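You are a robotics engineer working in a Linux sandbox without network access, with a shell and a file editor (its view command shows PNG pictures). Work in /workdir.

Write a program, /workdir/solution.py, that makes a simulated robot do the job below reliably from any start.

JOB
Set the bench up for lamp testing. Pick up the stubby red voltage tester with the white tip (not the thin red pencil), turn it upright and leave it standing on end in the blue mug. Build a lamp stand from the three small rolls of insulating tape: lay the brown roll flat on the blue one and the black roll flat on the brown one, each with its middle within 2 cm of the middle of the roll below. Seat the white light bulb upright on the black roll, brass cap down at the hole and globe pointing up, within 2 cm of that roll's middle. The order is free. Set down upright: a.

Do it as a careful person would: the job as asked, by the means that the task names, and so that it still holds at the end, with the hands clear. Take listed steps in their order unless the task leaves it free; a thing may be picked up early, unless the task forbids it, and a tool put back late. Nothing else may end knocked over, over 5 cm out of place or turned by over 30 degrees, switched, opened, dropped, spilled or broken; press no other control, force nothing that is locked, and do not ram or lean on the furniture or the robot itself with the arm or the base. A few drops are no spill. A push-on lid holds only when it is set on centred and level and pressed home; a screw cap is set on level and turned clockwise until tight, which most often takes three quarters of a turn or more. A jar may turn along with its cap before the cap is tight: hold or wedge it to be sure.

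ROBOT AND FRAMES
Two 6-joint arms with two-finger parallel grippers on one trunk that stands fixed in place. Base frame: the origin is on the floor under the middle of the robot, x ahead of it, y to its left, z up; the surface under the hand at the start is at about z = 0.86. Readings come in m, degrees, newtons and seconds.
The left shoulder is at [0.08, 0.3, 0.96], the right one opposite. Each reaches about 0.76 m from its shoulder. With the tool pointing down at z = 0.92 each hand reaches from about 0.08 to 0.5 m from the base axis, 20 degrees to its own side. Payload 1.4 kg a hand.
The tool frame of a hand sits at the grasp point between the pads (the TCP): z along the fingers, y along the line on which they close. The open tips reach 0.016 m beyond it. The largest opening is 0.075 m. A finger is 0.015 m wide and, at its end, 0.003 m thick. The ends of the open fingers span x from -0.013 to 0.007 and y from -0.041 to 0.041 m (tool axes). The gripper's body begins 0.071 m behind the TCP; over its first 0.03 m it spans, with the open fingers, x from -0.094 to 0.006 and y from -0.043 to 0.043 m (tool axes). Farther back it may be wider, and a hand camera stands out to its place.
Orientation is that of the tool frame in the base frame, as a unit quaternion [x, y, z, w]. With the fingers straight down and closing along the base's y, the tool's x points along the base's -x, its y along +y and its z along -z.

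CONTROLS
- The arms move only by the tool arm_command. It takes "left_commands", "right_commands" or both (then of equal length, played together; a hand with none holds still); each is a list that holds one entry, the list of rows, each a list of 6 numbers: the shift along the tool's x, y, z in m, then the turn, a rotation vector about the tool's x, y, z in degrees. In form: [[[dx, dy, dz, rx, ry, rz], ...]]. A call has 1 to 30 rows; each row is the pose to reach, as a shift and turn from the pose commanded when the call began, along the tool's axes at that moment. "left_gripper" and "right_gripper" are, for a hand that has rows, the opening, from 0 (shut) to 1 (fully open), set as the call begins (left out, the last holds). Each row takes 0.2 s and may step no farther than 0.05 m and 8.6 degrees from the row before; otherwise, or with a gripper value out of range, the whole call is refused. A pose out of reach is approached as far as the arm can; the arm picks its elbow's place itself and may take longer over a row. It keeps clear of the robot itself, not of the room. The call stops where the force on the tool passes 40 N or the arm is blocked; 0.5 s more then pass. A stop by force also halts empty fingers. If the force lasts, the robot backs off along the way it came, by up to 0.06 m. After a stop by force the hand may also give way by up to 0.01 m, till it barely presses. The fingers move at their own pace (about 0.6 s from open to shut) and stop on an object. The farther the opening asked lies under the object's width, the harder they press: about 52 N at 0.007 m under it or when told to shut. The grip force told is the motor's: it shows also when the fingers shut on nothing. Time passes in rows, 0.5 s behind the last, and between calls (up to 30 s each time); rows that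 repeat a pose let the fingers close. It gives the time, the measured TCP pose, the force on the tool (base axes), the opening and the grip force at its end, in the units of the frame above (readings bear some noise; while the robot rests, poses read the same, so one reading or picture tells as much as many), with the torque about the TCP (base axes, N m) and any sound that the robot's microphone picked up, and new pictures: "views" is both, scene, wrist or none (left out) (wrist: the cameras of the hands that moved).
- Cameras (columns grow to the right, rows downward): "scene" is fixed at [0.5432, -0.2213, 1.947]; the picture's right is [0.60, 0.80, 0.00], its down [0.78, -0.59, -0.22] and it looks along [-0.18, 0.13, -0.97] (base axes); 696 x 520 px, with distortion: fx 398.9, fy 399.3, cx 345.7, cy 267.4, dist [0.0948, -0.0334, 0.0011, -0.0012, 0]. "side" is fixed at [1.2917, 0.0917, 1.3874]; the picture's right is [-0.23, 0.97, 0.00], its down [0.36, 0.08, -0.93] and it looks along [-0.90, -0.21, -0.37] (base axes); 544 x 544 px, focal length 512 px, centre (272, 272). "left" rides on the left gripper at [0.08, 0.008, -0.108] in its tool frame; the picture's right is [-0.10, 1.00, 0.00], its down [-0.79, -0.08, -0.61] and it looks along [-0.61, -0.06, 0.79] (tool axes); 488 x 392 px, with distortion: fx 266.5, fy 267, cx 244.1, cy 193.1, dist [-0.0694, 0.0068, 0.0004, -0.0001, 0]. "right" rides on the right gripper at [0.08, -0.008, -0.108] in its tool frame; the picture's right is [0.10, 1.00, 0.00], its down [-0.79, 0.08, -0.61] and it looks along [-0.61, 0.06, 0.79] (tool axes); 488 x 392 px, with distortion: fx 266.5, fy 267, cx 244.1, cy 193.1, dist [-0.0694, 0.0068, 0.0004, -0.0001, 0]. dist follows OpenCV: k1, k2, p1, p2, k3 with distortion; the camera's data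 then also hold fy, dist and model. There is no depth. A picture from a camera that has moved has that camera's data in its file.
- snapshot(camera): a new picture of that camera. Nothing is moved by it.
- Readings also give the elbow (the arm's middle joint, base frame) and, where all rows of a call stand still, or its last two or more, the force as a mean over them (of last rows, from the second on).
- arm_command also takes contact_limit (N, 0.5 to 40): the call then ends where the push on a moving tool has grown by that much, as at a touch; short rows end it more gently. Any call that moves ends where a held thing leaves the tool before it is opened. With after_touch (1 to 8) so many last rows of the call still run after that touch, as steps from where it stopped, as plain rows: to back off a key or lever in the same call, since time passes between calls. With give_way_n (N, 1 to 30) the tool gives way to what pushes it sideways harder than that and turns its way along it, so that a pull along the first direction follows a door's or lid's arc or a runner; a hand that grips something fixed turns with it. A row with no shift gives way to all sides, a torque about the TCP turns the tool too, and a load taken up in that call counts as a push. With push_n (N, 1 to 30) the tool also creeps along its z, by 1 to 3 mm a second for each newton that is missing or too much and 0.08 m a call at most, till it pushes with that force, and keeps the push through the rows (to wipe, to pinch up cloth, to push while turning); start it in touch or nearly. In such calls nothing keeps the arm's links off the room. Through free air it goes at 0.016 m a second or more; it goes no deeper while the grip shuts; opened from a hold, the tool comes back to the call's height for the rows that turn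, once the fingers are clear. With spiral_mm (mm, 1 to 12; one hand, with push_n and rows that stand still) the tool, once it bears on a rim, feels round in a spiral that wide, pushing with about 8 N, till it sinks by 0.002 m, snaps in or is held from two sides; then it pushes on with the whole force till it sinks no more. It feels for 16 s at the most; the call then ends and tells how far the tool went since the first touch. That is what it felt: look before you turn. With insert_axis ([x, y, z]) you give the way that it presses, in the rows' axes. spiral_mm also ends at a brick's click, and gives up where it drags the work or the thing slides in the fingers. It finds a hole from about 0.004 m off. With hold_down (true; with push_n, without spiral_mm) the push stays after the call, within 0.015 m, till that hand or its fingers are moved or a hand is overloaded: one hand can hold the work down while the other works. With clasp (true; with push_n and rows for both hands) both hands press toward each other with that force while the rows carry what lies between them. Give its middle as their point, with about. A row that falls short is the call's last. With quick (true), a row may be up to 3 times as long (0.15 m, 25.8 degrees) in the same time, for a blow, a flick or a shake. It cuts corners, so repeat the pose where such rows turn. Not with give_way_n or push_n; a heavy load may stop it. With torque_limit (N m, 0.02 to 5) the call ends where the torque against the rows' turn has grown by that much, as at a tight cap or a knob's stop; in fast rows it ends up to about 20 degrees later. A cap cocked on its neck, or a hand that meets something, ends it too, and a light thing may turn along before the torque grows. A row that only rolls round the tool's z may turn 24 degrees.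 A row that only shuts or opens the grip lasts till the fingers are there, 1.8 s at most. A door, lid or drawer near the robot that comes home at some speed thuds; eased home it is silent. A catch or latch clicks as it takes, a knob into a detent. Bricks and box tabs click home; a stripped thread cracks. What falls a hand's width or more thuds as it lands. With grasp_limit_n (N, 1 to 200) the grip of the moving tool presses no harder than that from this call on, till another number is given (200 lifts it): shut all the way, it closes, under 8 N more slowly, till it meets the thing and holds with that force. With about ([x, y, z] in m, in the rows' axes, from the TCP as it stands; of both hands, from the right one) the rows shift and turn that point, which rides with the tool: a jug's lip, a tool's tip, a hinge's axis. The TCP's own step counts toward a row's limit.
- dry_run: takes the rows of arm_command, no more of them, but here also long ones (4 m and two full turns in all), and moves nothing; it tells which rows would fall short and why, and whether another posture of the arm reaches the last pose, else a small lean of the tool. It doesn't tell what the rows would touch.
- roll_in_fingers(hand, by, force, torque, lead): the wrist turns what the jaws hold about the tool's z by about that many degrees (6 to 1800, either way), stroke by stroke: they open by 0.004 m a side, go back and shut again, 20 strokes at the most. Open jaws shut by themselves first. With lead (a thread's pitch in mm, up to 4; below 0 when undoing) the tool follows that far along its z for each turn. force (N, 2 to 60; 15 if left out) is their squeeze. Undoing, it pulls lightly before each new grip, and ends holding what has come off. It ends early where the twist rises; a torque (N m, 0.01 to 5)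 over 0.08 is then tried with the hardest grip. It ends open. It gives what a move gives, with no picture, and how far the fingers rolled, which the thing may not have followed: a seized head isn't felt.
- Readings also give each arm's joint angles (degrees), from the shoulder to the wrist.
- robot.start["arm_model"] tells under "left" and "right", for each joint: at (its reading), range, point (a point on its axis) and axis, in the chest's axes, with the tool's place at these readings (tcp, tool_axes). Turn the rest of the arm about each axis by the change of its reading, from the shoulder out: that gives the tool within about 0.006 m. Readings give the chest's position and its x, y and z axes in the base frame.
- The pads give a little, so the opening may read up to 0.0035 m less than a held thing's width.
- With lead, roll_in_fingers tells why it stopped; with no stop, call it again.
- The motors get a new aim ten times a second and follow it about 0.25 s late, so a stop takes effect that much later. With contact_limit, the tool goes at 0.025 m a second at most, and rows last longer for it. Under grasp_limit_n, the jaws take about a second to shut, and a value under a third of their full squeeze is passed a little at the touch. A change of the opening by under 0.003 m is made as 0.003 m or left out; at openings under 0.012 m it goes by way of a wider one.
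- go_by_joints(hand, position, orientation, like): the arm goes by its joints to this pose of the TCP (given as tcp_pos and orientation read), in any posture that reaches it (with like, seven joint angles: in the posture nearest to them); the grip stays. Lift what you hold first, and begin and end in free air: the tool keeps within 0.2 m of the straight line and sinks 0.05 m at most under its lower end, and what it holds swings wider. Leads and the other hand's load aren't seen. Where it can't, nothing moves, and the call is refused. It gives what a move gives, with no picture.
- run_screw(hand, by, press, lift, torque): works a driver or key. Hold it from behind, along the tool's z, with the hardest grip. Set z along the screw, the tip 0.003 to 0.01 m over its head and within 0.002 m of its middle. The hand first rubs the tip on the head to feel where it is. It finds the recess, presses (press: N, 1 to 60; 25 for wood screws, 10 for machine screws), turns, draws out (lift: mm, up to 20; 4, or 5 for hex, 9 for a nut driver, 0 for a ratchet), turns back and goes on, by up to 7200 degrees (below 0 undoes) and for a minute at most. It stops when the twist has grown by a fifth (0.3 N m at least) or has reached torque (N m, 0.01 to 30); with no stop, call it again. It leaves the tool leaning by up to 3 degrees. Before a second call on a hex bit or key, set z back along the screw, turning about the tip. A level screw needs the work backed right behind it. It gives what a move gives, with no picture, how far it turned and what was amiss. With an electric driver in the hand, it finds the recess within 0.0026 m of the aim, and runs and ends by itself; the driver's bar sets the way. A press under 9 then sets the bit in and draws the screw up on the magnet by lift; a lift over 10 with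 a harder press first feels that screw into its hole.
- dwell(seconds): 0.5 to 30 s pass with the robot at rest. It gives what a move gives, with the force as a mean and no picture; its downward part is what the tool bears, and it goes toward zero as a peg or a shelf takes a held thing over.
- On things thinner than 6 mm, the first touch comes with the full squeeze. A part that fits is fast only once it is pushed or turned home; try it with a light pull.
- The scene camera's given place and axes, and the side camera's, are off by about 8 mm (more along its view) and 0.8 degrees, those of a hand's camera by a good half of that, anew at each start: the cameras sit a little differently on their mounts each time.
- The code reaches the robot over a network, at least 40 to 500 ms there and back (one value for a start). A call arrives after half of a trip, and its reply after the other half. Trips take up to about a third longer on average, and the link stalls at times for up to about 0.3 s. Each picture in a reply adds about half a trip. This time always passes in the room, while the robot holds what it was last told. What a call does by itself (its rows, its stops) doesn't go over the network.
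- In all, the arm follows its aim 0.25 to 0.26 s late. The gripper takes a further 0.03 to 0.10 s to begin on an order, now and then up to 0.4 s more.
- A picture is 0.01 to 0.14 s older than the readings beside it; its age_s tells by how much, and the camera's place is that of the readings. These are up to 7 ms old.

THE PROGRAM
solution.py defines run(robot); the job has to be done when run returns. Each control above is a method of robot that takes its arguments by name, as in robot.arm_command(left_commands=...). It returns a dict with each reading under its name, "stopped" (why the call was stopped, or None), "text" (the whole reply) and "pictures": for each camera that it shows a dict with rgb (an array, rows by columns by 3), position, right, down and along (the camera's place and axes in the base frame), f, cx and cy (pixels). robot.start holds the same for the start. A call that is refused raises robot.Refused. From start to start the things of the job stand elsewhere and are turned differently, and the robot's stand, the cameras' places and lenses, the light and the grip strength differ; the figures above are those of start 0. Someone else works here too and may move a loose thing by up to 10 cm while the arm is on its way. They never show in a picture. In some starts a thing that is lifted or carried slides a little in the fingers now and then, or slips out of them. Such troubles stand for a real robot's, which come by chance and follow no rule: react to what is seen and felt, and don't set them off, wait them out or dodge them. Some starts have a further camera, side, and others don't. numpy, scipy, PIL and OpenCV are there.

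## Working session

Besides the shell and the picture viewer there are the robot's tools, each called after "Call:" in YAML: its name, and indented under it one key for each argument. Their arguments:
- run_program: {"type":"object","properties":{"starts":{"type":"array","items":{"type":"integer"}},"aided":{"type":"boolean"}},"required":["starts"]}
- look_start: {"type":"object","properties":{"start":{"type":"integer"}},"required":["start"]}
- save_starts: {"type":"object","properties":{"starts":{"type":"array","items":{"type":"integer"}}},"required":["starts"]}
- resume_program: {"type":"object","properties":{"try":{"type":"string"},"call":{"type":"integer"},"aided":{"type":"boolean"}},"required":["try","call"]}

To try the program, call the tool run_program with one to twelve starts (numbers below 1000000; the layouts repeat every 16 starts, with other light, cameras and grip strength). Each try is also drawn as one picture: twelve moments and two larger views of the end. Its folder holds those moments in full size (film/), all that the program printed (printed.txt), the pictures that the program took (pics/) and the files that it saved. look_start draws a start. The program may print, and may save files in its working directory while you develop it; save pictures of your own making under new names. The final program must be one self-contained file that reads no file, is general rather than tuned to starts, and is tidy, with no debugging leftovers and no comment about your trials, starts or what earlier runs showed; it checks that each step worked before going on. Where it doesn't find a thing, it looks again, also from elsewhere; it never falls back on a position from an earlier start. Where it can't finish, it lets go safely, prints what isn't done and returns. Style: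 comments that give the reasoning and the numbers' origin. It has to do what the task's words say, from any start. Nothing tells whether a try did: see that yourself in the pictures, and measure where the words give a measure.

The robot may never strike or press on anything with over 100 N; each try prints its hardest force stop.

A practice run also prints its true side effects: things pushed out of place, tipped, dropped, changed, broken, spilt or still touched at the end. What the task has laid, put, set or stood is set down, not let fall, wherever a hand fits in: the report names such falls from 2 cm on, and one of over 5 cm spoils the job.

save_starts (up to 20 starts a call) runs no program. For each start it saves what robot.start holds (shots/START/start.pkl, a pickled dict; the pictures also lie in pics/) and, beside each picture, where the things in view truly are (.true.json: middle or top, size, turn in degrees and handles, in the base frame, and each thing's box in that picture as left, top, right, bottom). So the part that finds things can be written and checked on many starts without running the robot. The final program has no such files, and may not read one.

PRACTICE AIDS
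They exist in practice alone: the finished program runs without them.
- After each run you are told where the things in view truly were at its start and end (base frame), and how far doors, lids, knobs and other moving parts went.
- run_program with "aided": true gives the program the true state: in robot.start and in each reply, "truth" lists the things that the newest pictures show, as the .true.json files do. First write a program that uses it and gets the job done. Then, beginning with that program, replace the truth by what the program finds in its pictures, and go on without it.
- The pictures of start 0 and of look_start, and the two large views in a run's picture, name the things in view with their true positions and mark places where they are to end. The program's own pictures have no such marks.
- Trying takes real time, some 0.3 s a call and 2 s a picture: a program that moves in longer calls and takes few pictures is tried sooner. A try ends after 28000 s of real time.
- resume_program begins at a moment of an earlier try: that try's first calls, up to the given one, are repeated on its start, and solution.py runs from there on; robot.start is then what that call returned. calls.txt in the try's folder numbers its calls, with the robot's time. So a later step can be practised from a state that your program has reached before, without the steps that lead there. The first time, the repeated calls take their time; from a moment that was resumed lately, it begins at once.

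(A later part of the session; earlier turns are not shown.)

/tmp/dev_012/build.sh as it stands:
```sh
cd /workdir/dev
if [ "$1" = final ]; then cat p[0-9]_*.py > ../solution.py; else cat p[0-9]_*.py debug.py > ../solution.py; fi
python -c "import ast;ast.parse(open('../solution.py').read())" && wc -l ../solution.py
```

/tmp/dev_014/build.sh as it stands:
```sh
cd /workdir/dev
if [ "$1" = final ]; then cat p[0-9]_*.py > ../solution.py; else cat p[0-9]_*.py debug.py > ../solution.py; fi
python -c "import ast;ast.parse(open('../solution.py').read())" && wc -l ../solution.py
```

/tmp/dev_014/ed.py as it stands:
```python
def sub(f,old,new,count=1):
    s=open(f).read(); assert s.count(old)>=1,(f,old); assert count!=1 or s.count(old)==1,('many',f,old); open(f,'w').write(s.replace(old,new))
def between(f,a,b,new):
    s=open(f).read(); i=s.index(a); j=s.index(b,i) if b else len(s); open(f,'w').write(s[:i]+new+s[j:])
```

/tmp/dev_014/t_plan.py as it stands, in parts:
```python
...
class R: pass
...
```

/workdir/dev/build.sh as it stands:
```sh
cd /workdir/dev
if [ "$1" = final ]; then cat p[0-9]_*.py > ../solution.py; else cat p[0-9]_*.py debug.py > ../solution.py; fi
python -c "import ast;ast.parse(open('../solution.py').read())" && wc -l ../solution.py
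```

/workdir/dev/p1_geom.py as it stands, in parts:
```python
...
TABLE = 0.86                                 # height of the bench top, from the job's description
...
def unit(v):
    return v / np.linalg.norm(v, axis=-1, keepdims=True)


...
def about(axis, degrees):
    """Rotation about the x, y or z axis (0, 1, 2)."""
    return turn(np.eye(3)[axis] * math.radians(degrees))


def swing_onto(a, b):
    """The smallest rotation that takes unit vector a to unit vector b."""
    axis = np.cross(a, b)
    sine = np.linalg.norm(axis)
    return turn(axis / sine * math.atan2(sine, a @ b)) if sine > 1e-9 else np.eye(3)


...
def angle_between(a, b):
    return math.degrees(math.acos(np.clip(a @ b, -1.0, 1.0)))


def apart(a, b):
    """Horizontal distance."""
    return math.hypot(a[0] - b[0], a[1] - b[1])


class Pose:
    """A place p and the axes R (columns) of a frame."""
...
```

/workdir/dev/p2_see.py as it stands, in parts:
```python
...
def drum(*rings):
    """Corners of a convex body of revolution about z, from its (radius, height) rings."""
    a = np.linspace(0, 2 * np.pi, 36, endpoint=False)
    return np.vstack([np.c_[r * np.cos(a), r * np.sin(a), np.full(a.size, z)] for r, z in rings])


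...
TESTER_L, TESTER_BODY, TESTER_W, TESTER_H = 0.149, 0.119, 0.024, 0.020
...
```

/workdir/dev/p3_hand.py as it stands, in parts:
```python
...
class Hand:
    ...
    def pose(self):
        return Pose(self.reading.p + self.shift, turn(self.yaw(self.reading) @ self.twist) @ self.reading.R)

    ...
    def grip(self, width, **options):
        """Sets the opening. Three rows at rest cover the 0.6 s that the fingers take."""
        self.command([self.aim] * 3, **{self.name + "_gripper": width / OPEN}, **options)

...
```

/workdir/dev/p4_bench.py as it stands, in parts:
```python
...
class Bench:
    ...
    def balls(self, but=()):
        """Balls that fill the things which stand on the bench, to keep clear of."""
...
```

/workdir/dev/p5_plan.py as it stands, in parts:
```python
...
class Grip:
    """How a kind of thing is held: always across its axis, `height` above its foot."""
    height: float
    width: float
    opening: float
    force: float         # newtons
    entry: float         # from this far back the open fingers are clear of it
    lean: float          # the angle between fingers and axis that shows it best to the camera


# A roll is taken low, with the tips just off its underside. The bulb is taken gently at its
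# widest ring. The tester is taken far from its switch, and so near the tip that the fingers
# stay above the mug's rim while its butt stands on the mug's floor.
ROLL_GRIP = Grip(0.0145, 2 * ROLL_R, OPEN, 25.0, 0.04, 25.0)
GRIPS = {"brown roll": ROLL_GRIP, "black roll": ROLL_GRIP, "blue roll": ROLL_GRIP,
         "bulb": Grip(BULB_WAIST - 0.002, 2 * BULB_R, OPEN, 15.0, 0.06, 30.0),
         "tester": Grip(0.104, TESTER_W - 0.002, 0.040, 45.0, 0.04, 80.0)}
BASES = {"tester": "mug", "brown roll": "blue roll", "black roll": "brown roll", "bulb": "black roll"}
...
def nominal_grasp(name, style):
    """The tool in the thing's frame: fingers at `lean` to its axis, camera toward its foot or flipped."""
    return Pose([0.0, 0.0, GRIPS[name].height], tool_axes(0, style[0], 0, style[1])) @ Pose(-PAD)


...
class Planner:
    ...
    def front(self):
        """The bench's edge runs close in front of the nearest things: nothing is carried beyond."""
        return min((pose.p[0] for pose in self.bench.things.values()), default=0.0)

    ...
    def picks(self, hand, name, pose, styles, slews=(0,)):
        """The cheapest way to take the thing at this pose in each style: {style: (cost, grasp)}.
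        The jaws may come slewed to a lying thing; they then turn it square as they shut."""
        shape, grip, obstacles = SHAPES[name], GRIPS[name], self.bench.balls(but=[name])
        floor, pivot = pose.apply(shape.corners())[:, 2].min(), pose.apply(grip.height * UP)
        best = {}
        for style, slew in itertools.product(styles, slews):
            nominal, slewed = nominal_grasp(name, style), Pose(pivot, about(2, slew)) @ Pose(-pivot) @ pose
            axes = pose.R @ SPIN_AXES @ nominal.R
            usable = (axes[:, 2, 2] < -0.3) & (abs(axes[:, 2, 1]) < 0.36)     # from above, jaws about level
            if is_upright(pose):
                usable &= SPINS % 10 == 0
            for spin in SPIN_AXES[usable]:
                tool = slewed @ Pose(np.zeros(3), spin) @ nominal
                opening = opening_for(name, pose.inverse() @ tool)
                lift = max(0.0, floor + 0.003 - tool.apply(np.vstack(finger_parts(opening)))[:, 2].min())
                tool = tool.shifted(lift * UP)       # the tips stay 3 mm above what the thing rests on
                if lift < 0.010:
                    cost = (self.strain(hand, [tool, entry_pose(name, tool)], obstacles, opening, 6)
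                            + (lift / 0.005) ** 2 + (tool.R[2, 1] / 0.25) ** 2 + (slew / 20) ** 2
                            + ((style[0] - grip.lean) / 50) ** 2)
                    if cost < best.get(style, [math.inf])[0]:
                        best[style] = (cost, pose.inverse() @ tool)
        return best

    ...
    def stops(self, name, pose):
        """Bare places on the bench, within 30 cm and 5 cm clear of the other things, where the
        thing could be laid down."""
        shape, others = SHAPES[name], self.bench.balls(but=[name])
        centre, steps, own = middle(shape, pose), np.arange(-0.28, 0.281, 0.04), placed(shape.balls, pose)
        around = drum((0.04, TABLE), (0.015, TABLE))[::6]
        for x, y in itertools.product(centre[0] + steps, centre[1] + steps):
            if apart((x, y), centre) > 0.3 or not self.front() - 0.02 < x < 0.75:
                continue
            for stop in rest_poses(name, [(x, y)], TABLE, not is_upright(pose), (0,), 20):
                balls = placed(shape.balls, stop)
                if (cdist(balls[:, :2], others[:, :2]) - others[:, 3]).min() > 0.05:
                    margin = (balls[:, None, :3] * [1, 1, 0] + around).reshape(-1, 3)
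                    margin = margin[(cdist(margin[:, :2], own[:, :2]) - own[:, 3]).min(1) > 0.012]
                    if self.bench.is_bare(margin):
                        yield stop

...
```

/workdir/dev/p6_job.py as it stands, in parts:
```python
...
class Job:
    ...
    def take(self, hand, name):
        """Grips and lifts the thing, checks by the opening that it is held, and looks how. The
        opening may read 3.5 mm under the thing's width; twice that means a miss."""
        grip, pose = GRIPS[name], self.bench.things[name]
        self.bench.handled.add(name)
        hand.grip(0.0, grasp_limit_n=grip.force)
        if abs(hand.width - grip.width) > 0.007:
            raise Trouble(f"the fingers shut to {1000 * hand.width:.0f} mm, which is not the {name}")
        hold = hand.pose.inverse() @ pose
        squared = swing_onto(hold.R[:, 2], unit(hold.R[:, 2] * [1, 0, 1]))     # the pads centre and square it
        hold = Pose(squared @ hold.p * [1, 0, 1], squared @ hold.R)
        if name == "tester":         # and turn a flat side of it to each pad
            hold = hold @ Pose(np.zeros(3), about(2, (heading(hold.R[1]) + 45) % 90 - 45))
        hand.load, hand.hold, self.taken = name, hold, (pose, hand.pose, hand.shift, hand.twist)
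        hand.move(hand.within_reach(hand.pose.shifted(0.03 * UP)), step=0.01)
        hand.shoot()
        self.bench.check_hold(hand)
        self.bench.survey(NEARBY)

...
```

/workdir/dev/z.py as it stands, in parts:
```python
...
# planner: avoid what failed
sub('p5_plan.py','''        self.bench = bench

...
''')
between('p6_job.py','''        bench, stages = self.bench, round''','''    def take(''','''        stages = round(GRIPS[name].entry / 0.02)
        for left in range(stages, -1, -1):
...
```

```bash
cd /workdir/dev; cat t_plan.py | head -30; cp t_plan.py /tmp/t_plan_keep.py; (OMP_NUM_THREADS=1 timeout 280 python t_plan.py 0 1 2 3 5 6 9 11 14 > /tmp/plan_old.txt 2>&1); python - <<'E'
from ed import sub
f='p5_plan.py'
sub(f,'''    lean: float          # the angle between fingers and axis that shows it best to the camera

''','''    lean: float          # the angle between fingers and axis that shows it best to the camera
    flat: bool = False   # whether the pads meet flat sides

    def creep(self, slew):
        """Jaws that come slewed to flat sides turn the thing square about the edge of a pad, and so
        end nearer to its tip: by half its width and a finger's thickness, times the slew's tangent."""
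        return self.flat * (self.width / 2 + 0.003) * abs(math.tan(math.radians(slew)))

''')
sub(f,'Grip(0.104, TESTER_W - 0.002, 0.040, 45.0, 0.04, 80.0)}','Grip(0.104, TESTER_W - 0.002, 0.040, 45.0, 0.04, 80.0, flat=True)}')
sub(f,'''            nominal, slewed = nominal_grasp(name, style), Pose(pivot, about(2, slew)) @ Pose(-pivot) @ pose
''','''            nominal = nominal_grasp(name, style)
            slewed = Pose(pivot - grip.creep(slew) * pose.R[:, 2], about(2, slew)) @ Pose(-pivot) @ pose
''')
sub(f,'''            if apart((x, y), centre) > 0.3 or not self.front() - 0.02 < x < 0.75:
                continue
''','''            if apart((x, y), centre) > 0.3 or not front < x < 0.75:      # no hand lays it down farther out
                continue
''')
sub(f,'''        around = drum((0.04, TABLE), (0.015, TABLE))[::6]
''','''        around, front = drum((0.04, TABLE), (0.015, TABLE))[::6], self.front() - 0.02
''')
sub(f,'''                if (cdist(balls[:, :2], others[:, :2]) - others[:, 3]).min() > 0.05:
''','''                if balls[:, 0].min() > front and (cdist(balls[:, :2], others[:, :2]) - others[:, 3]).min() > 0.05:
''')
f='p6_job.py'
sub(f,'''        squared = swing_onto(hold.R[:, 2], unit(hold.R[:, 2] * [1, 0, 1]))     # the pads centre and square it
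        hold = Pose(squared @ hold.p * [1, 0, 1], squared @ hold.R)
        if name == "tester":         # and turn a flat side of it to each pad
''','''        axis = unit(hold.R[:, 2] * [1, 0, 1])       # the pads centre and square it
        squared, creep = swing_onto(hold.R[:, 2], axis), grip.creep(angle_between(hold.R[:, 2], axis))
        hold = Pose(squared @ hold.p * [1, 0, 1] - creep * axis, squared @ hold.R)
        if grip.flat:                               # and turn a flat side of it to each pad
''')
E
(OMP_NUM_THREADS=1 timeout 280 python t_plan.py 0 1 2 3 5 6 9 11 14 > /tmp/plan_new.txt 2>&1); diff <(grep -a tester /tmp/plan_old.txt | cut -c1-150) <(grep -a tester /tmp/plan_new.txt | cut -c1-150) | head -40; awk 'length>120{print FILENAME":"FNR": "length}' p[0-9]_*.py
```

```text
from lib import *
class R: pass
for s in map(int,sys.argv[1:]):
    st=pickle.load(open(f'/workdir/shots/{s}/start.pkl','rb')); T={}
    for f in sorted(glob.glob(f'/workdir/shots/{s}/pics/*.true.json')):
        th=json.load(open(f))['things']
        if sum(t['name'].startswith('roll') for t in th)==3: T.update(truths(th))
        else: T.update({k:v for k,v in truths(th).items() if 'roll' not in k})
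    r=R(); r.start=st; job=Job(r); B=job.bench; B.scene=Picture(st['pictures']['scene']); B.bare=cv2.medianBlur(B.scene.colours['wood'],5)*B.scene.clear
    off=search(B.scene,SHAPES['mug'],[true_pose('mug',T['mug'])],0.03,[.02,.02,.0005,.1,.1,.1])[0].p-true_pose('mug',T['mug']).p; off[2]=0
    B.scene.pose=B.scene.pose.shifted(-off)
    for n,t in T.items(): B.things[n]=true_pose(n,t)
    B.things['mug'].R=about(2,T['mug']['yaw']); out=[]
    for n in ('tester','tester','brown roll','black roll','bulb'):
        if job.is_done(n): continue
        t=time.time(); p=job.planner.plan(n,job.hands); h=p and p.hand
        if n!='bulb' and job.planner.is_crowded(n,p):
            q=job.planner.plan('bulb',job.hands,True); out.append(f"ASIDE {q.hand.name} c{q.cost:.1f} {1000*B.things['bulb'].p[:2]}>{1000*q.stop.p[:2]}"); B.things['bulb']=q.stop; p=job.planner.plan(n,job.hands); h=p and p.hand
        if p is None: out.append(f'{n} NONE'); continue
        g=B.things[n]@p.grasp; c,tool=job.planner.placing(h,n,p.grasp.inverse(),p.stop)
        f=lambda q:','.join('%.0f'%v for v in h.arm.polar(q)[3:])
        out.append(f"{n[:3]} {h.name[0]} {time.time()-t:.0f}s sp{1000*h.spare_reach(g):.0f}/{1000*h.spare_reach(tool.shifted(hover_height(n,p.stop))):.0f} c{p.cost:.1f} [{f(g)}]>[{f(tool)}] gap{1000*job.planner.gaps(h,tool,B.balls([n]),GRIPS[n].opening)[2:].min():.0f}"+(f" skew{math.degrees(math.asin(g.R[2,1])):.0f} STOP({middle(SHAPES[n],p.stop)[0]:.2f},{middle(SHAPES[n],p.stop)[1]:.2f},{heading(p.stop.R[:,2]):.0f}) {time.time()-t:.0f}s" if p.stop else ''))
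        B.things[n]=p.stop or job.planner.goals(n)[0]
    print(s,' | '.join(out))
```

```bash
cd /workdir/dev; for f in old new; do echo $f; sed 's/ | bro.*//' /tmp/plan_$f.txt | cut -c1-190; done; sh build.sh
```

```text
old
0 tes l 6s sp137/27 c7.2 [34,-11,16]>[30,-19,30] gap26 skew-0 STOP(0.46,-0.07,-80) 6s | tes r 2s sp80/77 c2.2 [3,10,107]>[73,1,-0] gap16
1 tes l 2s sp15/130 c3.3 [0,-0,-32]>[83,-6,1] gap13
2 tes l 5s sp19/47 c7.9 [22,-23,-117]>[57,3,-19] gap14
3 tes l 4s sp30/28 c8.6 [20,-1,3]>[4,-20,77] gap62 skew-0 STOP(0.51,0.14,-100) 4s | tes l 2s sp26/26 c4.4 [3,11,77]>[87,-3,0] gap11
5 tes l 3s sp21/71 c6.6 [12,9,52]>[83,0,-0] gap13
6 tes l 3s sp32/80 c6.2 [19,-8,22]>[1,-20,87] gap62 skew-0 STOP(0.47,0.24,-100) 3s | tes l 2s sp84/36 c2.2 [-0,5,87]>[78,9,-2] gap14
9 tes l 4s sp44/42 c5.7 [5,2,-25]>[1,5,-79] gap53 skew0 STOP(0.50,0.18,-120) 4s | tes l 2s sp65/28 c2.3 [2,10,101]>[73,-4,1] gap16
11 tes l 5s sp174/-2 c5.3 [39,9,-11]>[34,-49,-132] gap10
14 tes l 2s sp35/36 c4.5 [12,-17,-111]>[65,5,-19] gap12
new
0 tes l 6s sp19/196 c6.9 [5,-0,4]>[88,7,-15] gap2
1 tes l 2s sp15/130 c3.3 [0,-0,-32]>[83,-6,1] gap13
2 tes l 5s sp19/49 c7.9 [22,-23,-117]>[57,3,-19] gap10
3 tes l 4s sp30/28 c8.6 [20,-1,3]>[4,-20,77] gap62 skew-0 STOP(0.51,0.14,-100) 4s | tes l 2s sp26/26 c4.4 [3,11,77]>[87,-3,0] gap11
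5 tes l 3s sp21/71 c6.6 [12,9,52]>[83,0,-0] gap13
6 tes l 3s sp32/80 c6.2 [19,-8,22]>[1,-20,87] gap62 skew-0 STOP(0.47,0.24,-100) 3s | tes l 2s sp84/36 c2.2 [-0,5,87]>[78,9,-2] gap14
9 tes l 4s sp44/42 c5.7 [5,2,-25]>[1,5,-79] gap53 skew0 STOP(0.50,0.18,-120) 4s | tes l 2s sp65/28 c2.3 [2,10,101]>[73,-4,1] gap16
11 tes l 4s sp174/-2 c5.3 [39,9,-11]>[34,-49,-132] gap10
14 tes l 2s sp36/38 c4.5 [12,-17,-111]>[65,5,-19] gap8
1870 ../solution.py
```

```bash
cd /workdir; ls; ls runs | tail -30; cat dev/build.sh; wc -l dev/*.py solution.py
```

```text
dev
pics
runs
shots
solution.py
start0
v
014_start17
014_start18
014_start26
014_start29
014_start59
014_start63
014_start66
014_start82
015_start67
015_start70
016_start80
016_start81
016_start83
016_start84
016_start85
016_start86
016_start87
016_start88
016_start89
016_start90
016_start91
016_start98
017_start114
017_start130
017_start81
017_start92
017_start93
017_start94
017_start95
017_start97
cd /workdir/dev
if [ "$1" = final ]; then cat p[0-9]_*.py > ../solution.py; else cat p[0-9]_*.py debug.py > ../solution.py; fi
python -c "import ast;ast.parse(open('../solution.py').read())" && wc -l ../solution.py
    91 dev/cal_dims.py
    52 dev/cal_tester.py
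    42 dev/cal_tips.py
    29 dev/cal_tips2.py
    54 dev/collect.py
    89 dev/debug.py
     4 dev/ed.py
    12 dev/hack_scan.py
    35 dev/kin.py
    48 dev/lib.py
    12 dev/mont.py
   179 dev/p1_geom.py
   440 dev/p2_see.py
   197 dev/p3_hand.py
   300 dev/p4_bench.py
   299 dev/p5_plan.py
   366 dev/p6_job.py
    41 dev/probe1.py
    28 dev/probe2.py
    18 dev/probe3.py
    28 dev/probe4.py
     5 dev/show2.py
    10 dev/show_collect.py
    19 dev/t_bench.py
    19 dev/t_col.py
    39 dev/t_fall.py
    27 dev/t_fit.py
    18 dev/t_hand.py
    22 dev/t_hold.py
    19 dev/t_joint.py
    11 dev/t_joint2.py
    22 dev/t_marks.py
    13 dev/t_mount.py
    16 dev/t_mug.py
    11 dev/t_mug2.py
     9 dev/t_mug3.py
    17 dev/t_mug4.py
    18 dev/t_mug5.py
    24 dev/t_mug6.py
    24 dev/t_plan.py
    18 dev/t_reach.py
    15 dev/t_sc2.py
    32 dev/t_scene.py
     9 dev/t_tip.py
    29 dev/t_wrist.py
   154 dev/z.py
    16 dev/z2.py
  1870 solution.py
  4850 total
```

```bash
cd /workdir/dev; cat p1_geom.py p2_see.py
```

```text
"""Sets the bench up for lamp testing: stands the voltage tester in the mug, stacks the brown and
the black roll on the blue one, and seats the bulb on top.

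Seeing. Each thing is a small solid model whose outline is fitted to the colour edges of a picture,
which gives its pose without any depth. The scene camera finds the things and sets the frame in
which they are noted. The arms' readings are off by millimetres and degrees, so a hand aligns itself
by its own camera before every grip and every setting down.

Planning. For each step the grips of both arms are ranked by reach and by the room that they leave.
If no one grip can both take a thing and set it down, the thing is laid down between two grips.

Checking. A hand looks after every short move near a thing, measures how its load sits in the
fingers, and measures each new layer of the pile. Whatever goes wrong raises Trouble: the load is
then put back, the bench is surveyed anew and the step is begun again.

Lengths are in metres and angles in degrees, unless they are said to be radians.
"""

import contextlib
import itertools
import math
from dataclasses import dataclass

import cv2
import numpy as np
from scipy.spatial.distance import cdist
from scipy.spatial.transform import Rotation

# ----------------------------------------------------------------------------- geometry

UP = np.array([0.0, 0.0, 1.0])
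TABLE = 0.86                                 # height of the bench top, from the job's description
POINT_DOWN = np.diag([-1.0, 1.0, -1.0])      # the tool's axes with the fingers straight down


def unit(v):
    return v / np.linalg.norm(v, axis=-1, keepdims=True)


def turn(vector):
    """Rotation matrix of a rotation vector in radians."""
    return cv2.Rodrigues(np.asarray(vector, float))[0]


def turn_vector(matrix):
    """Rotation vector in radians of a rotation matrix."""
    return Rotation.from_matrix(matrix).as_rotvec()


def about(axis, degrees):
    """Rotation about the x, y or z axis (0, 1, 2)."""
    return turn(np.eye(3)[axis] * math.radians(degrees))


def swing_onto(a, b):
    """The smallest rotation that takes unit vector a to unit vector b."""
    axis = np.cross(a, b)
    sine = np.linalg.norm(axis)
    return turn(axis / sine * math.atan2(sine, a @ b)) if sine > 1e-9 else np.eye(3)


def heading(v):
    """The direction of a vector seen from above: 0 is ahead and 90 to the left."""
    return math.degrees(math.atan2(v[1], v[0]))


def level(degrees):
    """Horizontal unit vector with the given heading."""
    return np.array([math.cos(math.radians(degrees)), math.sin(math.radians(degrees)), 0.0])


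def angle_between(a, b):
    return math.degrees(math.acos(np.clip(a @ b, -1.0, 1.0)))


def apart(a, b):
    """Horizontal distance."""
    return math.hypot(a[0] - b[0], a[1] - b[1])


class Pose:
    """A place p and the axes R (columns) of a frame."""

    def __init__(self, p, R=np.eye(3)):
        self.p, self.R = np.array(p, float), np.array(R, float)

    def __matmul__(self, other):
        return Pose(self.p + self.R @ other.p, self.R @ other.R)

    def inverse(self):
        return Pose(-self.R.T @ self.p, self.R.T)

    def apply(self, points):
        return np.asarray(points) @ self.R.T + self.p

    def shifted(self, shift):
        return Pose(self.p + shift, self.R)


def tool_axes(head, tilt, swing=0.0, roll=0.0):
    """Fingers leaning `tilt` degrees from straight down toward `head`, then swung to the
    left of that and rolled about themselves: the order of the arm's own wrist joints."""
    return about(2, head) @ about(1, -tilt) @ about(0, swing) @ POINT_DOWN @ about(2, roll)


def wrist_angles(R, head):
    """Tilt, swing and roll that give the axes R in tool_axes(head, ...)."""
    R = about(2, -head) @ R
    x, z = R[:, 0], R[:, 2]
    tilt = math.atan2(z[0], -z[2])
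    x0 = np.array([-math.cos(tilt), 0.0, -math.sin(tilt)])
    roll = math.atan2(x @ np.cross(z, x0), x @ x0)
    return np.degrees([tilt, math.asin(np.clip(z[1], -1.0, 1.0)), roll])


class Arm:
    """Closed-form kinematics. The lengths are those between the axes in start["arm_model"]."""

    UPPER, FORE, FORE_KINK = 0.264, 0.2522, 13.76
    SHOULDER_OUT, WRIST_DROP, WRIST_TO_TCP = 0.02, 0.074, np.array([0.044, 0.0, 0.1663])
    # The joints' ranges that both arms have in that model, with the swing counted from its middle.
    LOW, HIGH = np.array([[-145, -88, 2, -88, -88, -118], [145, 118, 175, 88, 88, 118]])

    def __init__(self, start, name):
        chest, model = np.array(start["chest position"]), start["arm_model"][name]
        self.foot = chest + [*model["point"][0][:2], 0.0]      # on the first axis, at shoulder height

    def head_to(self, point):
        return heading(point - self.foot)

    def joints(self, pose):
        """The six joint angles for a pose: heading, shoulder, elbow, and the wrist's pitch, swing
        and roll. Also how many metres the arm is short of full stretch; the angles always keep
        5 mm of that, since a straight elbow cannot be steered."""
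        centre = pose.p - pose.R @ self.WRIST_TO_TCP
        head = self.head_to(centre)
        tilt, swing, roll = wrist_angles(pose.R, head)
        out = apart(centre, self.foot) - self.SHOULDER_OUT - self.WRIST_DROP * math.sin(math.radians(tilt))
        rise = centre[2] - self.foot[2] + self.WRIST_DROP * math.cos(math.radians(tilt))
        a, b, span = self.UPPER, self.FORE, math.hypot(out, rise)
        bend = math.acos(max(-1.0, (min(span, a + b - 0.005) ** 2 - a * a - b * b) / (2 * a * b)))
        shoulder = math.degrees(math.atan2(out, rise) - math.atan2(b * math.sin(bend), a + b * math.cos(bend)))
        elbow = math.degrees(bend) + self.FORE_KINK
        return np.array([head, shoulder, elbow, 180.0 - tilt - shoulder - elbow, swing, roll]), a + b - span

    def links(self, q):
        """The elbow's place, the wrist's place and the tool's pose at these joint angles."""
        def link(length, from_up):
            return length * (math.sin(math.radians(from_up)) * level(q[0]) + math.cos(math.radians(from_up)) * UP)

        elbow = self.foot + link(self.SHOULDER_OUT, 90) + link(self.UPPER, q[1])
        wrist = elbow + link(self.FORE, q[1] + q[2] - self.FORE_KINK)
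        R = tool_axes(q[0], 180.0 - q[1:4].sum(), q[4], q[5])
        return elbow, wrist, Pose(wrist + link(self.WRIST_DROP, q[1:4].sum()) + R @ self.WRIST_TO_TCP, R)

    def slack(self, pose):
        """The room in degrees to the nearest joint limit, negative out of reach. Two millimetres
        short of full stretch count as one degree."""
        q, spare = self.joints(pose)
        return min(500 * spare, (q - self.LOW).min(), (self.HIGH - q).min())

    def polar(self, pose):
        """A pose as heading, distance and height from the arm's first axis, tilt, swing and roll."""
        head = self.head_to(pose.p)
        return np.array([head, apart(pose.p, self.foot), pose.p[2], *wrist_angles(pose.R, head)])

    def from_polar(self, c):
        return Pose([*(self.foot + c[1] * level(c[0]))[:2], c[2]], tool_axes(c[0], *c[3:]))

    def between(self, a, b, step=0.025, step_degrees=6.0):
        """Poses from a (left out) to b. Blending in polar coordinates round the arm's first
        axis keeps the way within reach, and never rolls the wrist through its stop. The steps
        leave room for the friction lead under a row's limits of 0.05 m and 8.6 degrees."""
        ca, cb = self.polar(a), self.polar(b)
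        d = cb - ca
        length = math.hypot(math.radians(d[0]) * max(ca[1], cb[1]), d[1], d[2])
        angle = abs(d[0]) + np.linalg.norm(d[3:])
        n = max(1, math.ceil(max(length / step, angle / step_degrees)))
        return [self.from_polar(ca + d * i / n) for i in range(1, n + 1)]


# ----------------------------------------------------------------------------- the things

def drum(*rings):
    """Corners of a convex body of revolution about z, from its (radius, height) rings."""
    a = np.linspace(0, 2 * np.pi, 36, endpoint=False)
    return np.vstack([np.c_[r * np.cos(a), r * np.sin(a), np.full(a.size, z)] for r, z in rings])


def beam(rounding, *cuts):
    """Corners of a convex body along z with rounded edges, from its (half x, half y, z) cuts."""
    ball = unit(np.array([v for v in itertools.product((-1, 0, 1), repeat=3) if any(v)], float))
    inner = np.array([[sx * (x - rounding), sy * (y - rounding), z + end * rounding]
                      for (x, y, z), end in zip(cuts, (1, -1)) for sx in (-1, 1) for sy in (-1, 1)])
    return (inner[:, None] + rounding * ball).reshape(-1, 3)


def ring(radius, height, size, count=12):
    """Balls (x, y, z, radius) round the z axis."""
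    return np.c_[drum((radius, height))[::36 // count], np.full(count, size)]


def along_axis(*heights):
    """Points on the z axis."""
    return np.array([[0.0, 0.0, z] for z in heights])


def on_top(radius, height, colour):
    """Marks on a circle that faces up."""
    return drum((radius, height))[::3], UP, colour


def on_wall(radius, height, colour):
    """Marks on a circle that faces outward."""
    return drum((radius, height))[::2], drum((1.0, 0.0))[::2], colour


def from_the_side(points, colour):
    """Marks inside a long body, which its own ends hide from a camera that looks along it."""
    normals = drum((1.0, 0.0))[::6]
    return np.repeat(points, len(normals), 0), np.tile(normals, (len(points), 1)), colour


@dataclass
class Shape:
    """A kind of thing. Its frame has z along its axis and the origin in its foot."""
    colour: str
    height: float
    parts: list                 # convex bodies that make up its outline, with their colours
    marks: list = ()            # points inside the outline, the way they face (None: any) and their colour
    details: list = ()          # small bodies on it, with their colours
    core: np.ndarray = None     # a thin bright circle on it
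    balls: np.ndarray = None    # rows of (x, y, z, radius) that fill it, for keeping clear of it
    lying: tuple = None         # on its side: height of the origin, degrees that its axis rises
    tilt_error: float = 1.5     # degrees to which a hand's camera tells how it leans

    def corners(self):
        return np.vstack([corners for corners, _ in self.parts])


# All sizes down to the end of SHAPES come from fitting these same shapes to pictures of the things.
ROLL_R, ROLL_H = 0.0336, 0.019
MUG_R, MUG_H, MUG_FLOOR = 0.040, 0.095, 0.008
BULB_R, BULB_H, BULB_WAIST = 0.0292, 0.093, 0.067
TESTER_L, TESTER_BODY, TESTER_W, TESTER_H = 0.149, 0.119, 0.024, 0.020
SWITCH = beam(0.001, (0.0012, 0.0123, 0.031), (0.0012, 0.0123, 0.046)) @ about(2, 7) + [0.0155, 0.0, 0.0]
TESTER_BULK = np.array([0.003, 0.0, 0.025])       # between the middles of its butt and of its switch
HANDLE = np.array([[0.040 + 0.031 * math.cos(a), 0.0, 0.054 + 0.029 * math.sin(a)]
                   for a in np.radians(np.arange(-60, 61, 30))])      # along the mug's x


def roll_shape(colour):
    """A roll of tape. Its dark hole and the pale rim of its card core tell it from other round things."""
    marks = [on_top(0.026, ROLL_H, colour), on_top(0.008, ROLL_H, "hole"), on_wall(ROLL_R, ROLL_H / 2, colour)]
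    return Shape(colour, ROLL_H, [(drum((ROLL_R, 0.0005), (ROLL_R, ROLL_H - 0.0005)), colour)], marks,
                 core=drum((0.0189, ROLL_H)), balls=ring(0.0245, ROLL_H / 2, ROLL_H / 2), tilt_error=0.5)


SHAPES = {
    "blue roll": roll_shape("blue"),
    "brown roll": roll_shape("brown"),
    "black roll": roll_shape("black"),
    "mug": Shape(
        "glazed", MUG_H, [(drum((0.0376, 0.0027), (MUG_R, MUG_H)), "glazed")],
        marks=[on_top(0.018, MUG_H, "mouth"), on_wall(0.039, 0.06, "blue")],
        details=[(drum((0.0395, MUG_H + 0.001)), "mouth")],
        balls=np.vstack([ring(0.026, 0.02, 0.016, 9), ring(0.026, 0.055, 0.016, 9), ring(0.033, 0.087, 0.008, 18),
                         np.c_[HANDLE, np.full(len(HANDLE), 0.01)]])),
    "bulb": Shape(
        "white", BULB_H,
        [(drum((0.0215, 0.0), (0.0132, 0.016)), "brass"), (drum((0.0139, 0.016), (0.0168, 0.0257)), "white"),
         (drum((0.0168, 0.0257), (0.0273, 0.051), (BULB_R, BULB_WAIST), (0.0203, 0.0855), (0.0, BULB_H)), "white")],
        marks=[(drum((0.012, 0.05), (0.012, 0.065))[::6], None, "white")],
        balls=np.vstack([[0, 0, 0.064, BULB_R], [0, 0, 0.035, 0.02], ring(0.013, 0.008, 0.008, 6)]),
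        lying=(0.0214, 6.6)),
    # Its width, white tip and black switch set the tester apart from the red pencil, and the mark
    # behind its butt from any longer red handle. Its x points to the side that has the switch.
    "tester": Shape(
        "red", TESTER_L,
        [(beam(0.006, (TESTER_H / 2, TESTER_W / 2, 0.0), (TESTER_H / 2, TESTER_W / 2, TESTER_BODY)), "red"),
         (beam(0.0, (0.0065, 0.0079, TESTER_BODY), (0.0009, 0.0017, TESTER_L)), "tip"),
         (np.vstack([SWITCH, SWITCH - [0.004, 0.0, 0.0]]), "switch")],
        marks=[from_the_side(along_axis(0.008, 0.06, 0.068, 0.076, 0.112) + [0.008, 0.0, 0.0], "red"),
               from_the_side(along_axis(0.135, 0.141), "tip"),
               (along_axis(0.036, 0.0385, 0.041) + [0.0167, 0.0, 0.0], np.array([1.0, 0.0, 0.0]), "switch"),
               (along_axis(-0.012, -0.02) + [0.01, 0.0, 0.0], np.array([0.6, 0.0, 0.8]), "not red")],
        details=[(drum((0.0029, 0.0104)) @ about(1, -90) + [0.0, 0.0, 0.0863], "black"),
                 (drum((0.0050, 0.0104)) @ about(1, -90) + [0.0, 0.0, 0.1033], "black"), (SWITCH, "black")],
        balls=np.c_[along_axis(*np.linspace(0.011, 0.137, 9)), np.full(9, 0.011)],
        lying=(TESTER_H / 2, 0.0)),
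}


def standing(x, y, z=TABLE):
    return Pose([x, y, z])


def lying(shape, x, y, head, spin=0):
    """A thing on its side with its middle over (x, y), its axis toward `head`, and its x upward
    or turned from there by `spin`."""
    height, rise = shape.lying
    R = about(2, head + 180) @ about(1, rise - 90)
    foot = np.array([x, y, 0.0]) - R[:, 2] * shape.height / 2
    return Pose([foot[0], foot[1], TABLE + height], R @ about(2, spin))


def middle(shape, pose):
    return pose.apply([0.0, 0.0, shape.height / 2])


def finger_parts(width):
    """The two fingers in the tool frame, each as a tip and a root, as the hand's camera shows
    them: wedges with a flat pad side that widen toward the gripper's body."""
    joint = [[-0.0265, 0, -0.01], [0.005, 0, -0.01], [0.005, 0.0072, -0.01]]
    tip = [[0.0045, 0, 0.016], [-0.0065, 0, 0.016], [-0.009, 0, 0.014], [0.0045, 0.0022, 0.016]] + joint
    root = [[-0.066, 0, -0.066], [0.006, 0, -0.066], [0.006, 0.031, -0.066]] + joint
    return [(np.array(part) + [0, width / 2, 0]) * [1, side, 1] for part in (tip, root) for side in (-1, 1)]


# The gripper's body as described, and as wide as the rails on which the open fingers run.
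GRIPPER_BODY = np.array([[x, y, z] for x in (-0.094, 0.008) for y in (-0.07, 0.07) for z in (-0.1, -0.062)])


# ----------------------------------------------------------------------------- pictures
< truncated lines 325-366 >
...:
        return self.f[0] / max(self.depth(point), 0.03)

    def pixels(self, uv):
        """Index of the nearest pixels. What lies outside falls on the border, which is never clear."""
        height, width = self.clear.shape
        return (np.clip(np.rint(uv[..., 1]), 0, height - 1).astype(int),
                np.clip(np.rint(uv[..., 0]), 0, width - 1).astype(int))

    def block(self, corners):
        """Marks what a convex body covers."""
        corners = corners[self.depth(corners) > 0]
        if len(corners):
            hull = cv2.convexHull(np.rint(np.clip(self.project(corners), -2000, 2000)).astype(np.int32))
            cv2.fillConvexPoly(self.clear, hull, 0.0)
            cv2.polylines(self.clear, [hull], True, 0.0, 5)

    def bench_colour(self, fallback):
        """The bench's wood is the reference that takes out each camera's brightness and cast: the
        median of the yellowish, unclipped pixels on the front part of the bench, which is mostly bare."""
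        x, y = np.meshgrid(np.arange(0.46, 0.8, 0.005), np.arange(-0.5, 0.5, 0.005))
        points = np.c_[x.ravel(), y.ravel(), np.full(x.size, TABLE)]
        at = self.pixels(self.project(points[self.depth(points) > 0.05]))
        rgb = self.rgb[at][self.clear[at] > 0]
        r, g, b = rgb.T + 1
        rgb = rgb[(r > 0.95 * g) & (r < 1.5 * g) & (b < 0.85 * g) & (b > 0.45 * g) & (g > 70) & (r < 245)]
        if len(rgb) > 200:
            return np.median(rgb, axis=0)
        return fallback if fallback is not None else np.array([180.0, 152.0, 105.0])     # in neutral light

    def colour_maps(self):
        """Log ratios against the wood, which shading leaves alone. `warm` is about 0.18 on the
        brown roll and 0.65 on the tester; `cool` is 0.35 on anything grey, 1.2 on the blue things
        and -0.75 on brass; `light` is about -0.75 on the brown roll and -1.05 on the black one.
        Each threshold lies about halfway between the colours that it has to part."""
        r, g, b = np.moveaxis(np.log((self.rgb + 0.04 * self.wood) / (1.04 * self.wood)), -1, 0)
        warm, cool, light = r - g, b - r, (r + g + b) / 3
        blue, red = ramp(cool, 0.6, 0.85), ramp(warm, 0.3, 0.45)
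        glazed, tinged = ramp(cool, 0.1, 0.24), ramp(warm, 0.04, 0.11)
        wood = (1 - glazed) * ramp(warm, 0.2, 0.1) * ramp(light, -0.85, -0.55)
        maps = {"blue": blue, "red": red, "glazed": glazed, "wood": wood, "mouth": (1 - blue) * (1 - wood),
                "white": glazed * (1 - blue) * ramp(light, -0.3, -0.05),
                "tip": glazed * (1 - blue) * ramp(light + self.shade, -0.3, -0.05),
                "switch": (1 - red) * ramp(light, -0.2, -0.45), "not red": 1 - red,
                "brown": tinged * (1 - red) * ramp(light, -0.2, -0.45),
                "black": (1 - tinged) * (1 - blue) * ramp(light, -0.5, -0.8),
                "brass": ramp(b - g, -0.15, -0.4), "hole": ramp(light, -0.4, -0.7) * ramp(cool, 0.2, 0.05),
                "finger": ramp(light, -0.2, -0.55)}
        return {name: m.astype(np.float32) for name, m in maps.items()}


def outline(picture, parts, pose, spacing):
    """Points on the outline of a union of convex parts: per part, its colour, their places
    in space, their pixels and their outward normals in the picture."""
    hulls = []
    for corners, _ in parts:
        points = pose.apply(corners)
        uv = picture.project(points)
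        order = cv2.convexHull(uv.astype(np.float32), returnPoints=False).ravel()
        side = np.roll(uv[order], -1, 0) - uv[order]
        length = np.linalg.norm(side, axis=1) + 1e-9
        hulls.append((points[order], uv[order], np.c_[side[:, 1], -side[:, 0]] / length[:, None], length))
    found = []
    for i, (corners, _, normals, length) in enumerate(hulls):
        ends = np.cumsum(length)
        count = int(np.clip(ends[-1] / spacing, 10, 150))
        at = (np.arange(count) + 0.5) * ends[-1] / count
        k = np.searchsorted(ends, at)
        share = (1 - (ends[k] - at) / length[k])[:, None]
        points = corners[k] * (1 - share) + corners[(k + 1) % len(corners)] * share
        uv, keep = picture.project(points), np.ones(count, bool)
        for j, (_, other_uv, other_normals, _) in enumerate(hulls):
            if j != i:
                beyond = ((uv + normals[k])[:, None] - other_uv) * other_normals
                keep &= beyond.sum(-1).max(1) > 0
        if keep.any():
            found.append((parts[i][1], points[keep], uv[keep], normals[k][keep]))
    return found


def loop_normals(uv):
    """Outward normals of a closed loop of pixels."""
    tangent = np.roll(uv, -1, 0) - np.roll(uv, 1, 0)
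    normals = unit(np.c_[tangent[:, 1], -tangent[:, 0]] + 1e-9)
    return normals * np.sign(((uv - uv.mean(0)) * normals).sum())


def is_glancing(picture, shape, pose):
    """Seen from under 13 degrees, a roll's glossy top mirrors the room and shows no colour."""
    return shape.core is not None and abs(unit(pose.inverse().apply(picture.pose.p) - ROLL_H * UP)[2]) < 0.22


def colour_outline(picture, shape, pose, spacing):
    """Where a thing's colours end: at its outline, or at the foot and sides of a glancing roll."""
    if not is_glancing(picture, shape, pose):
        return outline(picture, shape.parts, pose, spacing)
    eye = pose.inverse().apply(picture.pose.p)
    half = math.degrees(math.acos(ROLL_R / max(math.hypot(*eye[:2]), 0.04)))
    arc = np.array([ROLL_R * level(heading(eye) + a) for a in np.linspace(-half, half, 20)])
    side = along_axis(*np.linspace(0.0005, ROLL_H - 0.0005, 8))
    points = pose.apply(np.vstack([arc[0] + side[:0:-1], arc + side[0], arc[-1] + side[1:]]))
    uv = picture.project(points)
    return [(shape.colour, points[1:-1], uv[1:-1], loop_normals(uv)[1:-1])]


def match(picture, shape, pose, in_view, shifts=np.zeros((1, 2))):
    """How well the shape, moved by each pixel shift, fits the picture: 1 is perfect. Its colours
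    have to be just inside the outline and on the marks, and not just outside, where wood is best.
    It scores less if under the share `in_view` of its outline can be seen. "Just" is 3.5 mm,
    a little more than the search's grid."""
    scale = picture.pixels_per_metre(middle(shape, pose))
    gap, blue, wood = max(1.5, 0.0035 * scale), picture.colours["blue"], picture.colours["wood"]
    total, seen_total, count = 0.0, 0.0, 1e-6
    for colour, _, uv, normals in colour_outline(picture, shape, pose, 0.005 * scale):
        inner, outer = (picture.pixels((uv + side * gap * normals)[None] + shifts[:, None]) for side in (-1, 1))
        own, seen = picture.colours[colour], picture.clear[inner] * picture.clear[outer]
        ends = np.maximum(1 - own[outer], blue[inner] - blue[outer])      # the mug's blue against a white wall
        edge = own[inner] * (0.6 * ends + 0.4 * wood[outer])
        total, seen_total, count = total + (seen * edge).sum(1), seen_total + seen.sum(1), count + len(uv)
    score = total / (0.85 * seen_total + 0.15 * count) * ramp(seen_total / count, in_view / 3, in_view)
    eye = pose.inverse().apply(picture.pose.p)
    for points, normals, colour in shape.marks:
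        if normals is not None:
            points = points[(unit(eye - points) * normals).sum(1) > 0.45]     # not at a glancing angle
        if len(points):
            at = picture.pixels(picture.project(pose.apply(points))[None] + shifts[:, None])
            seen = picture.clear[at]
            share = ((seen * picture.colours[colour][at]).sum(1) + 0.3) / (seen.sum(1) + 0.4)     # 3/4 if hidden
            score = score * (0.3 + 0.7 * share)
    return score


def peak(profiles, weights):
    """Sub-sample place and height of the best weighted local maximum in each row."""
    left, mid, right = profiles[:, :-2], profiles[:, 1:-1], profiles[:, 2:]
    value = mid * weights[:, 1:-1] * (mid >= left) * (mid >= right)
    k = value.argmax(1)
    a, b, c = (m[np.arange(len(k)), k] for m in (left, mid, right))
    return k + 1 + np.clip(0.5 * (a - c) / np.minimum(a - 2 * b + c, -1e-6), -0.5, 0.5), value.max(1)


def find_edges(picture, shape, pose, reach):
    """Searches `reach` pixels across the outline and the core's circle for the true edges.
    Returns the model's points, normals, the edges' pixels and a weight for each."""
    steps = np.arange(-reach - 2.0, reach + 2.1, 0.5)
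    near = np.exp(-0.5 * (steps / (reach + 0.5)) ** 2)
    rows = []
    lines = colour_outline(picture, shape, pose, 2.5) + outline(picture, shape.details, pose, 2.5)
    if shape.core is not None and not is_glancing(picture, shape, pose):
        points = pose.apply(shape.core)
        lines.append((None, points, picture.project(points), loop_normals(picture.project(points))))
    for colour, points, uv, normals in lines:
        across = uv[:, None] + steps[None, :, None] * normals[:, None]
        rgb = 0.7 * (sample(picture.rgb, across) / picture.wood) ** 1.5     # nearly linear light: unbiased edges
        if colour is None:
            red = rgb[..., 0]
            strength = red - 0.5 * (np.roll(red, 3, 1) + np.roll(red, -3, 1))
            likely = ramp(red - np.maximum(np.roll(red, 4, 1), np.roll(red, -4, 1)), -0.02, 0.04)
        else:
            strength = np.linalg.norm(np.roll(rgb, 1, 1) - np.roll(rgb, -1, 1), axis=-1)
            inside = sample(picture.colours[colour], across)
            before, after = np.roll(inside, 4, 1), np.roll(inside, -4, 1)
            likely = before * (1.1 - after)
        likely[:, :4] = likely[:, -4:] = 0
        at, value = peak(strength, likely * near)
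        edge = uv + (steps[0] + 0.5 * at)[:, None] * normals
        seen = picture.clear[picture.pixels(edge + 2 * normals)] * picture.clear[picture.pixels(edge - 2 * normals)]
        rows.append((points, normals, edge, seen * ramp(value, 0.01, 0.06)))
    return [np.concatenate(column) for column in zip(*rows)]


def refine(picture, shape, pose, slack):
    """Fits the pose to the picture's edges by robust least squares. `slack` gives how far it
    may stray: metres along the base's x, y, z and degrees about the shape's own x, y, z."""
    slack = np.r_[slack[:3], np.radians(slack[3:])]
    first, total = pose, np.zeros(6)
    reach = max(2.5, 0.007 * picture.pixels_per_metre(middle(shape, pose)))
    for share in (1.0, 0.7, 0.45, 0.3, 0.2, 0.1):       # edges are sought within 7 mm, then ever closer
        width = max(2.0, reach * share)
        points, normals, edges, weight = find_edges(picture, shape, pose, math.ceil(width))
        pivot, uv = middle(shape, pose), picture.project(points)
        slope = np.stack([((picture.project(points + 1e-5 * e) - uv) * normals).sum(1) / 1e-5 for e in np.eye(3)], 1)
        jacobian = np.c_[slope, np.cross(points - pivot, slope) @ first.R]
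        miss, step = ((edges - uv) * normals).sum(1), np.zeros(6)
        for cut in (1.5, 0.8, 0.5, 0.4):
            # Neighbouring edge points err alike, so all of them count as about 25 of 0.5 px.
            w = weight * np.clip(1 - ((miss - jacobian @ step) / max(1.2, cut * width)) ** 2, 0, 1) ** 2
            w = w * min(1.0, 25 / max(weight.sum(), 1)) / 0.5 ** 2
            step = np.linalg.solve(jacobian.T @ (w[:, None] * jacobian) + np.diag(slack ** -2.0),
                                   jacobian.T @ (w * miss) - total / slack ** 2)
        total += step
        rotation = turn(first.R @ step[3:])
        pose = Pose(pivot + step[:3] + rotation @ (pose.p - pivot), rotation @ pose.R)
    return pose


def search(picture, shape, guesses, span, slack, expected=None, in_view=0.3):
    """Slides each guessed pose `span` metres either way across the picture, then fits the most
    promising few. Of fits that score alike it prefers the one nearest to the `expected` pose.
    Returns the best (pose, score), or (None, 0)."""
    def merit(entry):
        pose, score = entry
        if expected is None:
            return score
        away = np.linalg.norm(middle(shape, pose) - middle(shape, expected)) / span
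        return score * (1 - 0.2 * min(1.0, away + angle_between(pose.R[:, 2], expected.R[:, 2]) / 15))

    present = cv2.integral(picture.colours[shape.colour] * picture.clear)
    height, width = picture.clear.shape
    grid = np.arange(-span, span + 1e-6, 0.003)
    shifts = np.stack(np.meshgrid(grid, grid), -1).reshape(-1, 2)
    corners, ranked = shape.corners(), []
    for pose in guesses:
        centre = middle(shape, pose)
        if picture.depth(centre) < 0.06:
            continue
        scale, uv = picture.pixels_per_metre(centre), picture.project(pose.apply(corners))
        box = [uv.min(0) - span * scale, uv.max(0) + span * scale]
        (x0, y0), (x1, y1) = np.clip(box, 0, [width, height]).astype(int)
        if present[y1, x1] - present[y0, x1] - present[y1, x0] + present[y0, x0] < (0.015 * scale) ** 2:
            continue        # not even a patch of 15 mm has its colour
        scores = match(picture, shape, pose, in_view, shifts * scale)
        best = scores.argmax()
        ranked.append((pose.shifted(picture.pose.R[:, :2] @ shifts[best]), scores[best]))
    fits = [refine(picture, shape, pose, slack) for pose, score in sorted(ranked, key=merit)[-3:] if score > 0.15]
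    return max(((pose, match(picture, shape, pose, in_view)[0]) for pose in fits), key=merit, default=(None, 0.0))


# ----------------------------------------------------------------------------- the hands' cameras

def nominal_mount(name):
    """The camera in its hand's tool frame, as described; the left is the right's mirror image."""
    side = 1.0 if name == "right" else -1.0
    along = unit(np.array([-0.6088, 0.0594 * side, 0.7911]))
    right = np.array([0.0975 * side, 0.9952, 0.0])
    right = unit(right - along * (right @ along))
    return Pose([0.08, -0.008 * side, -0.108], np.array([right, np.cross(along, right), along]).T)


def measure_mount(name, pictures, width):
    """The camera sits several millimetres off its described place, more than a roll leaves
    between the open fingers. Its true place follows from where it sees the fingertips.
    The pixelwise maximum of several pictures gives the dark fingers a bright background."""
    mount = nominal_mount(name)
    rgb = np.max([p["rgb"] for p in pictures], axis=0)
    picture = Picture({**pictures[0], "rgb": rgb}, mount)
    picture.wood = np.percentile(rgb[120:200, 140:350].reshape(-1, 3), 60, axis=0)      # just beyond the tips
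    picture.colours = picture.colour_maps()
    parts = finger_parts(width)
    tips = Shape("finger", 0.0, [(part, "finger") for part in parts[:2]])
    picture.clear[int(picture.project([-0.02, 0.0, 0.0])[1]):] = 0       # lower down the tips join their roots
    guesses = [Pose(d * mount.R[:, 2]) for d in np.arange(-0.02, 0.021, 0.005)]
    pose, score = search(picture, tips, guesses, 0.015, [0.02, 0.02, 0.02, 0.01, 0.01, 0.3])
    return (pose.inverse() @ mount, score) if pose else (mount, 0.0)
```

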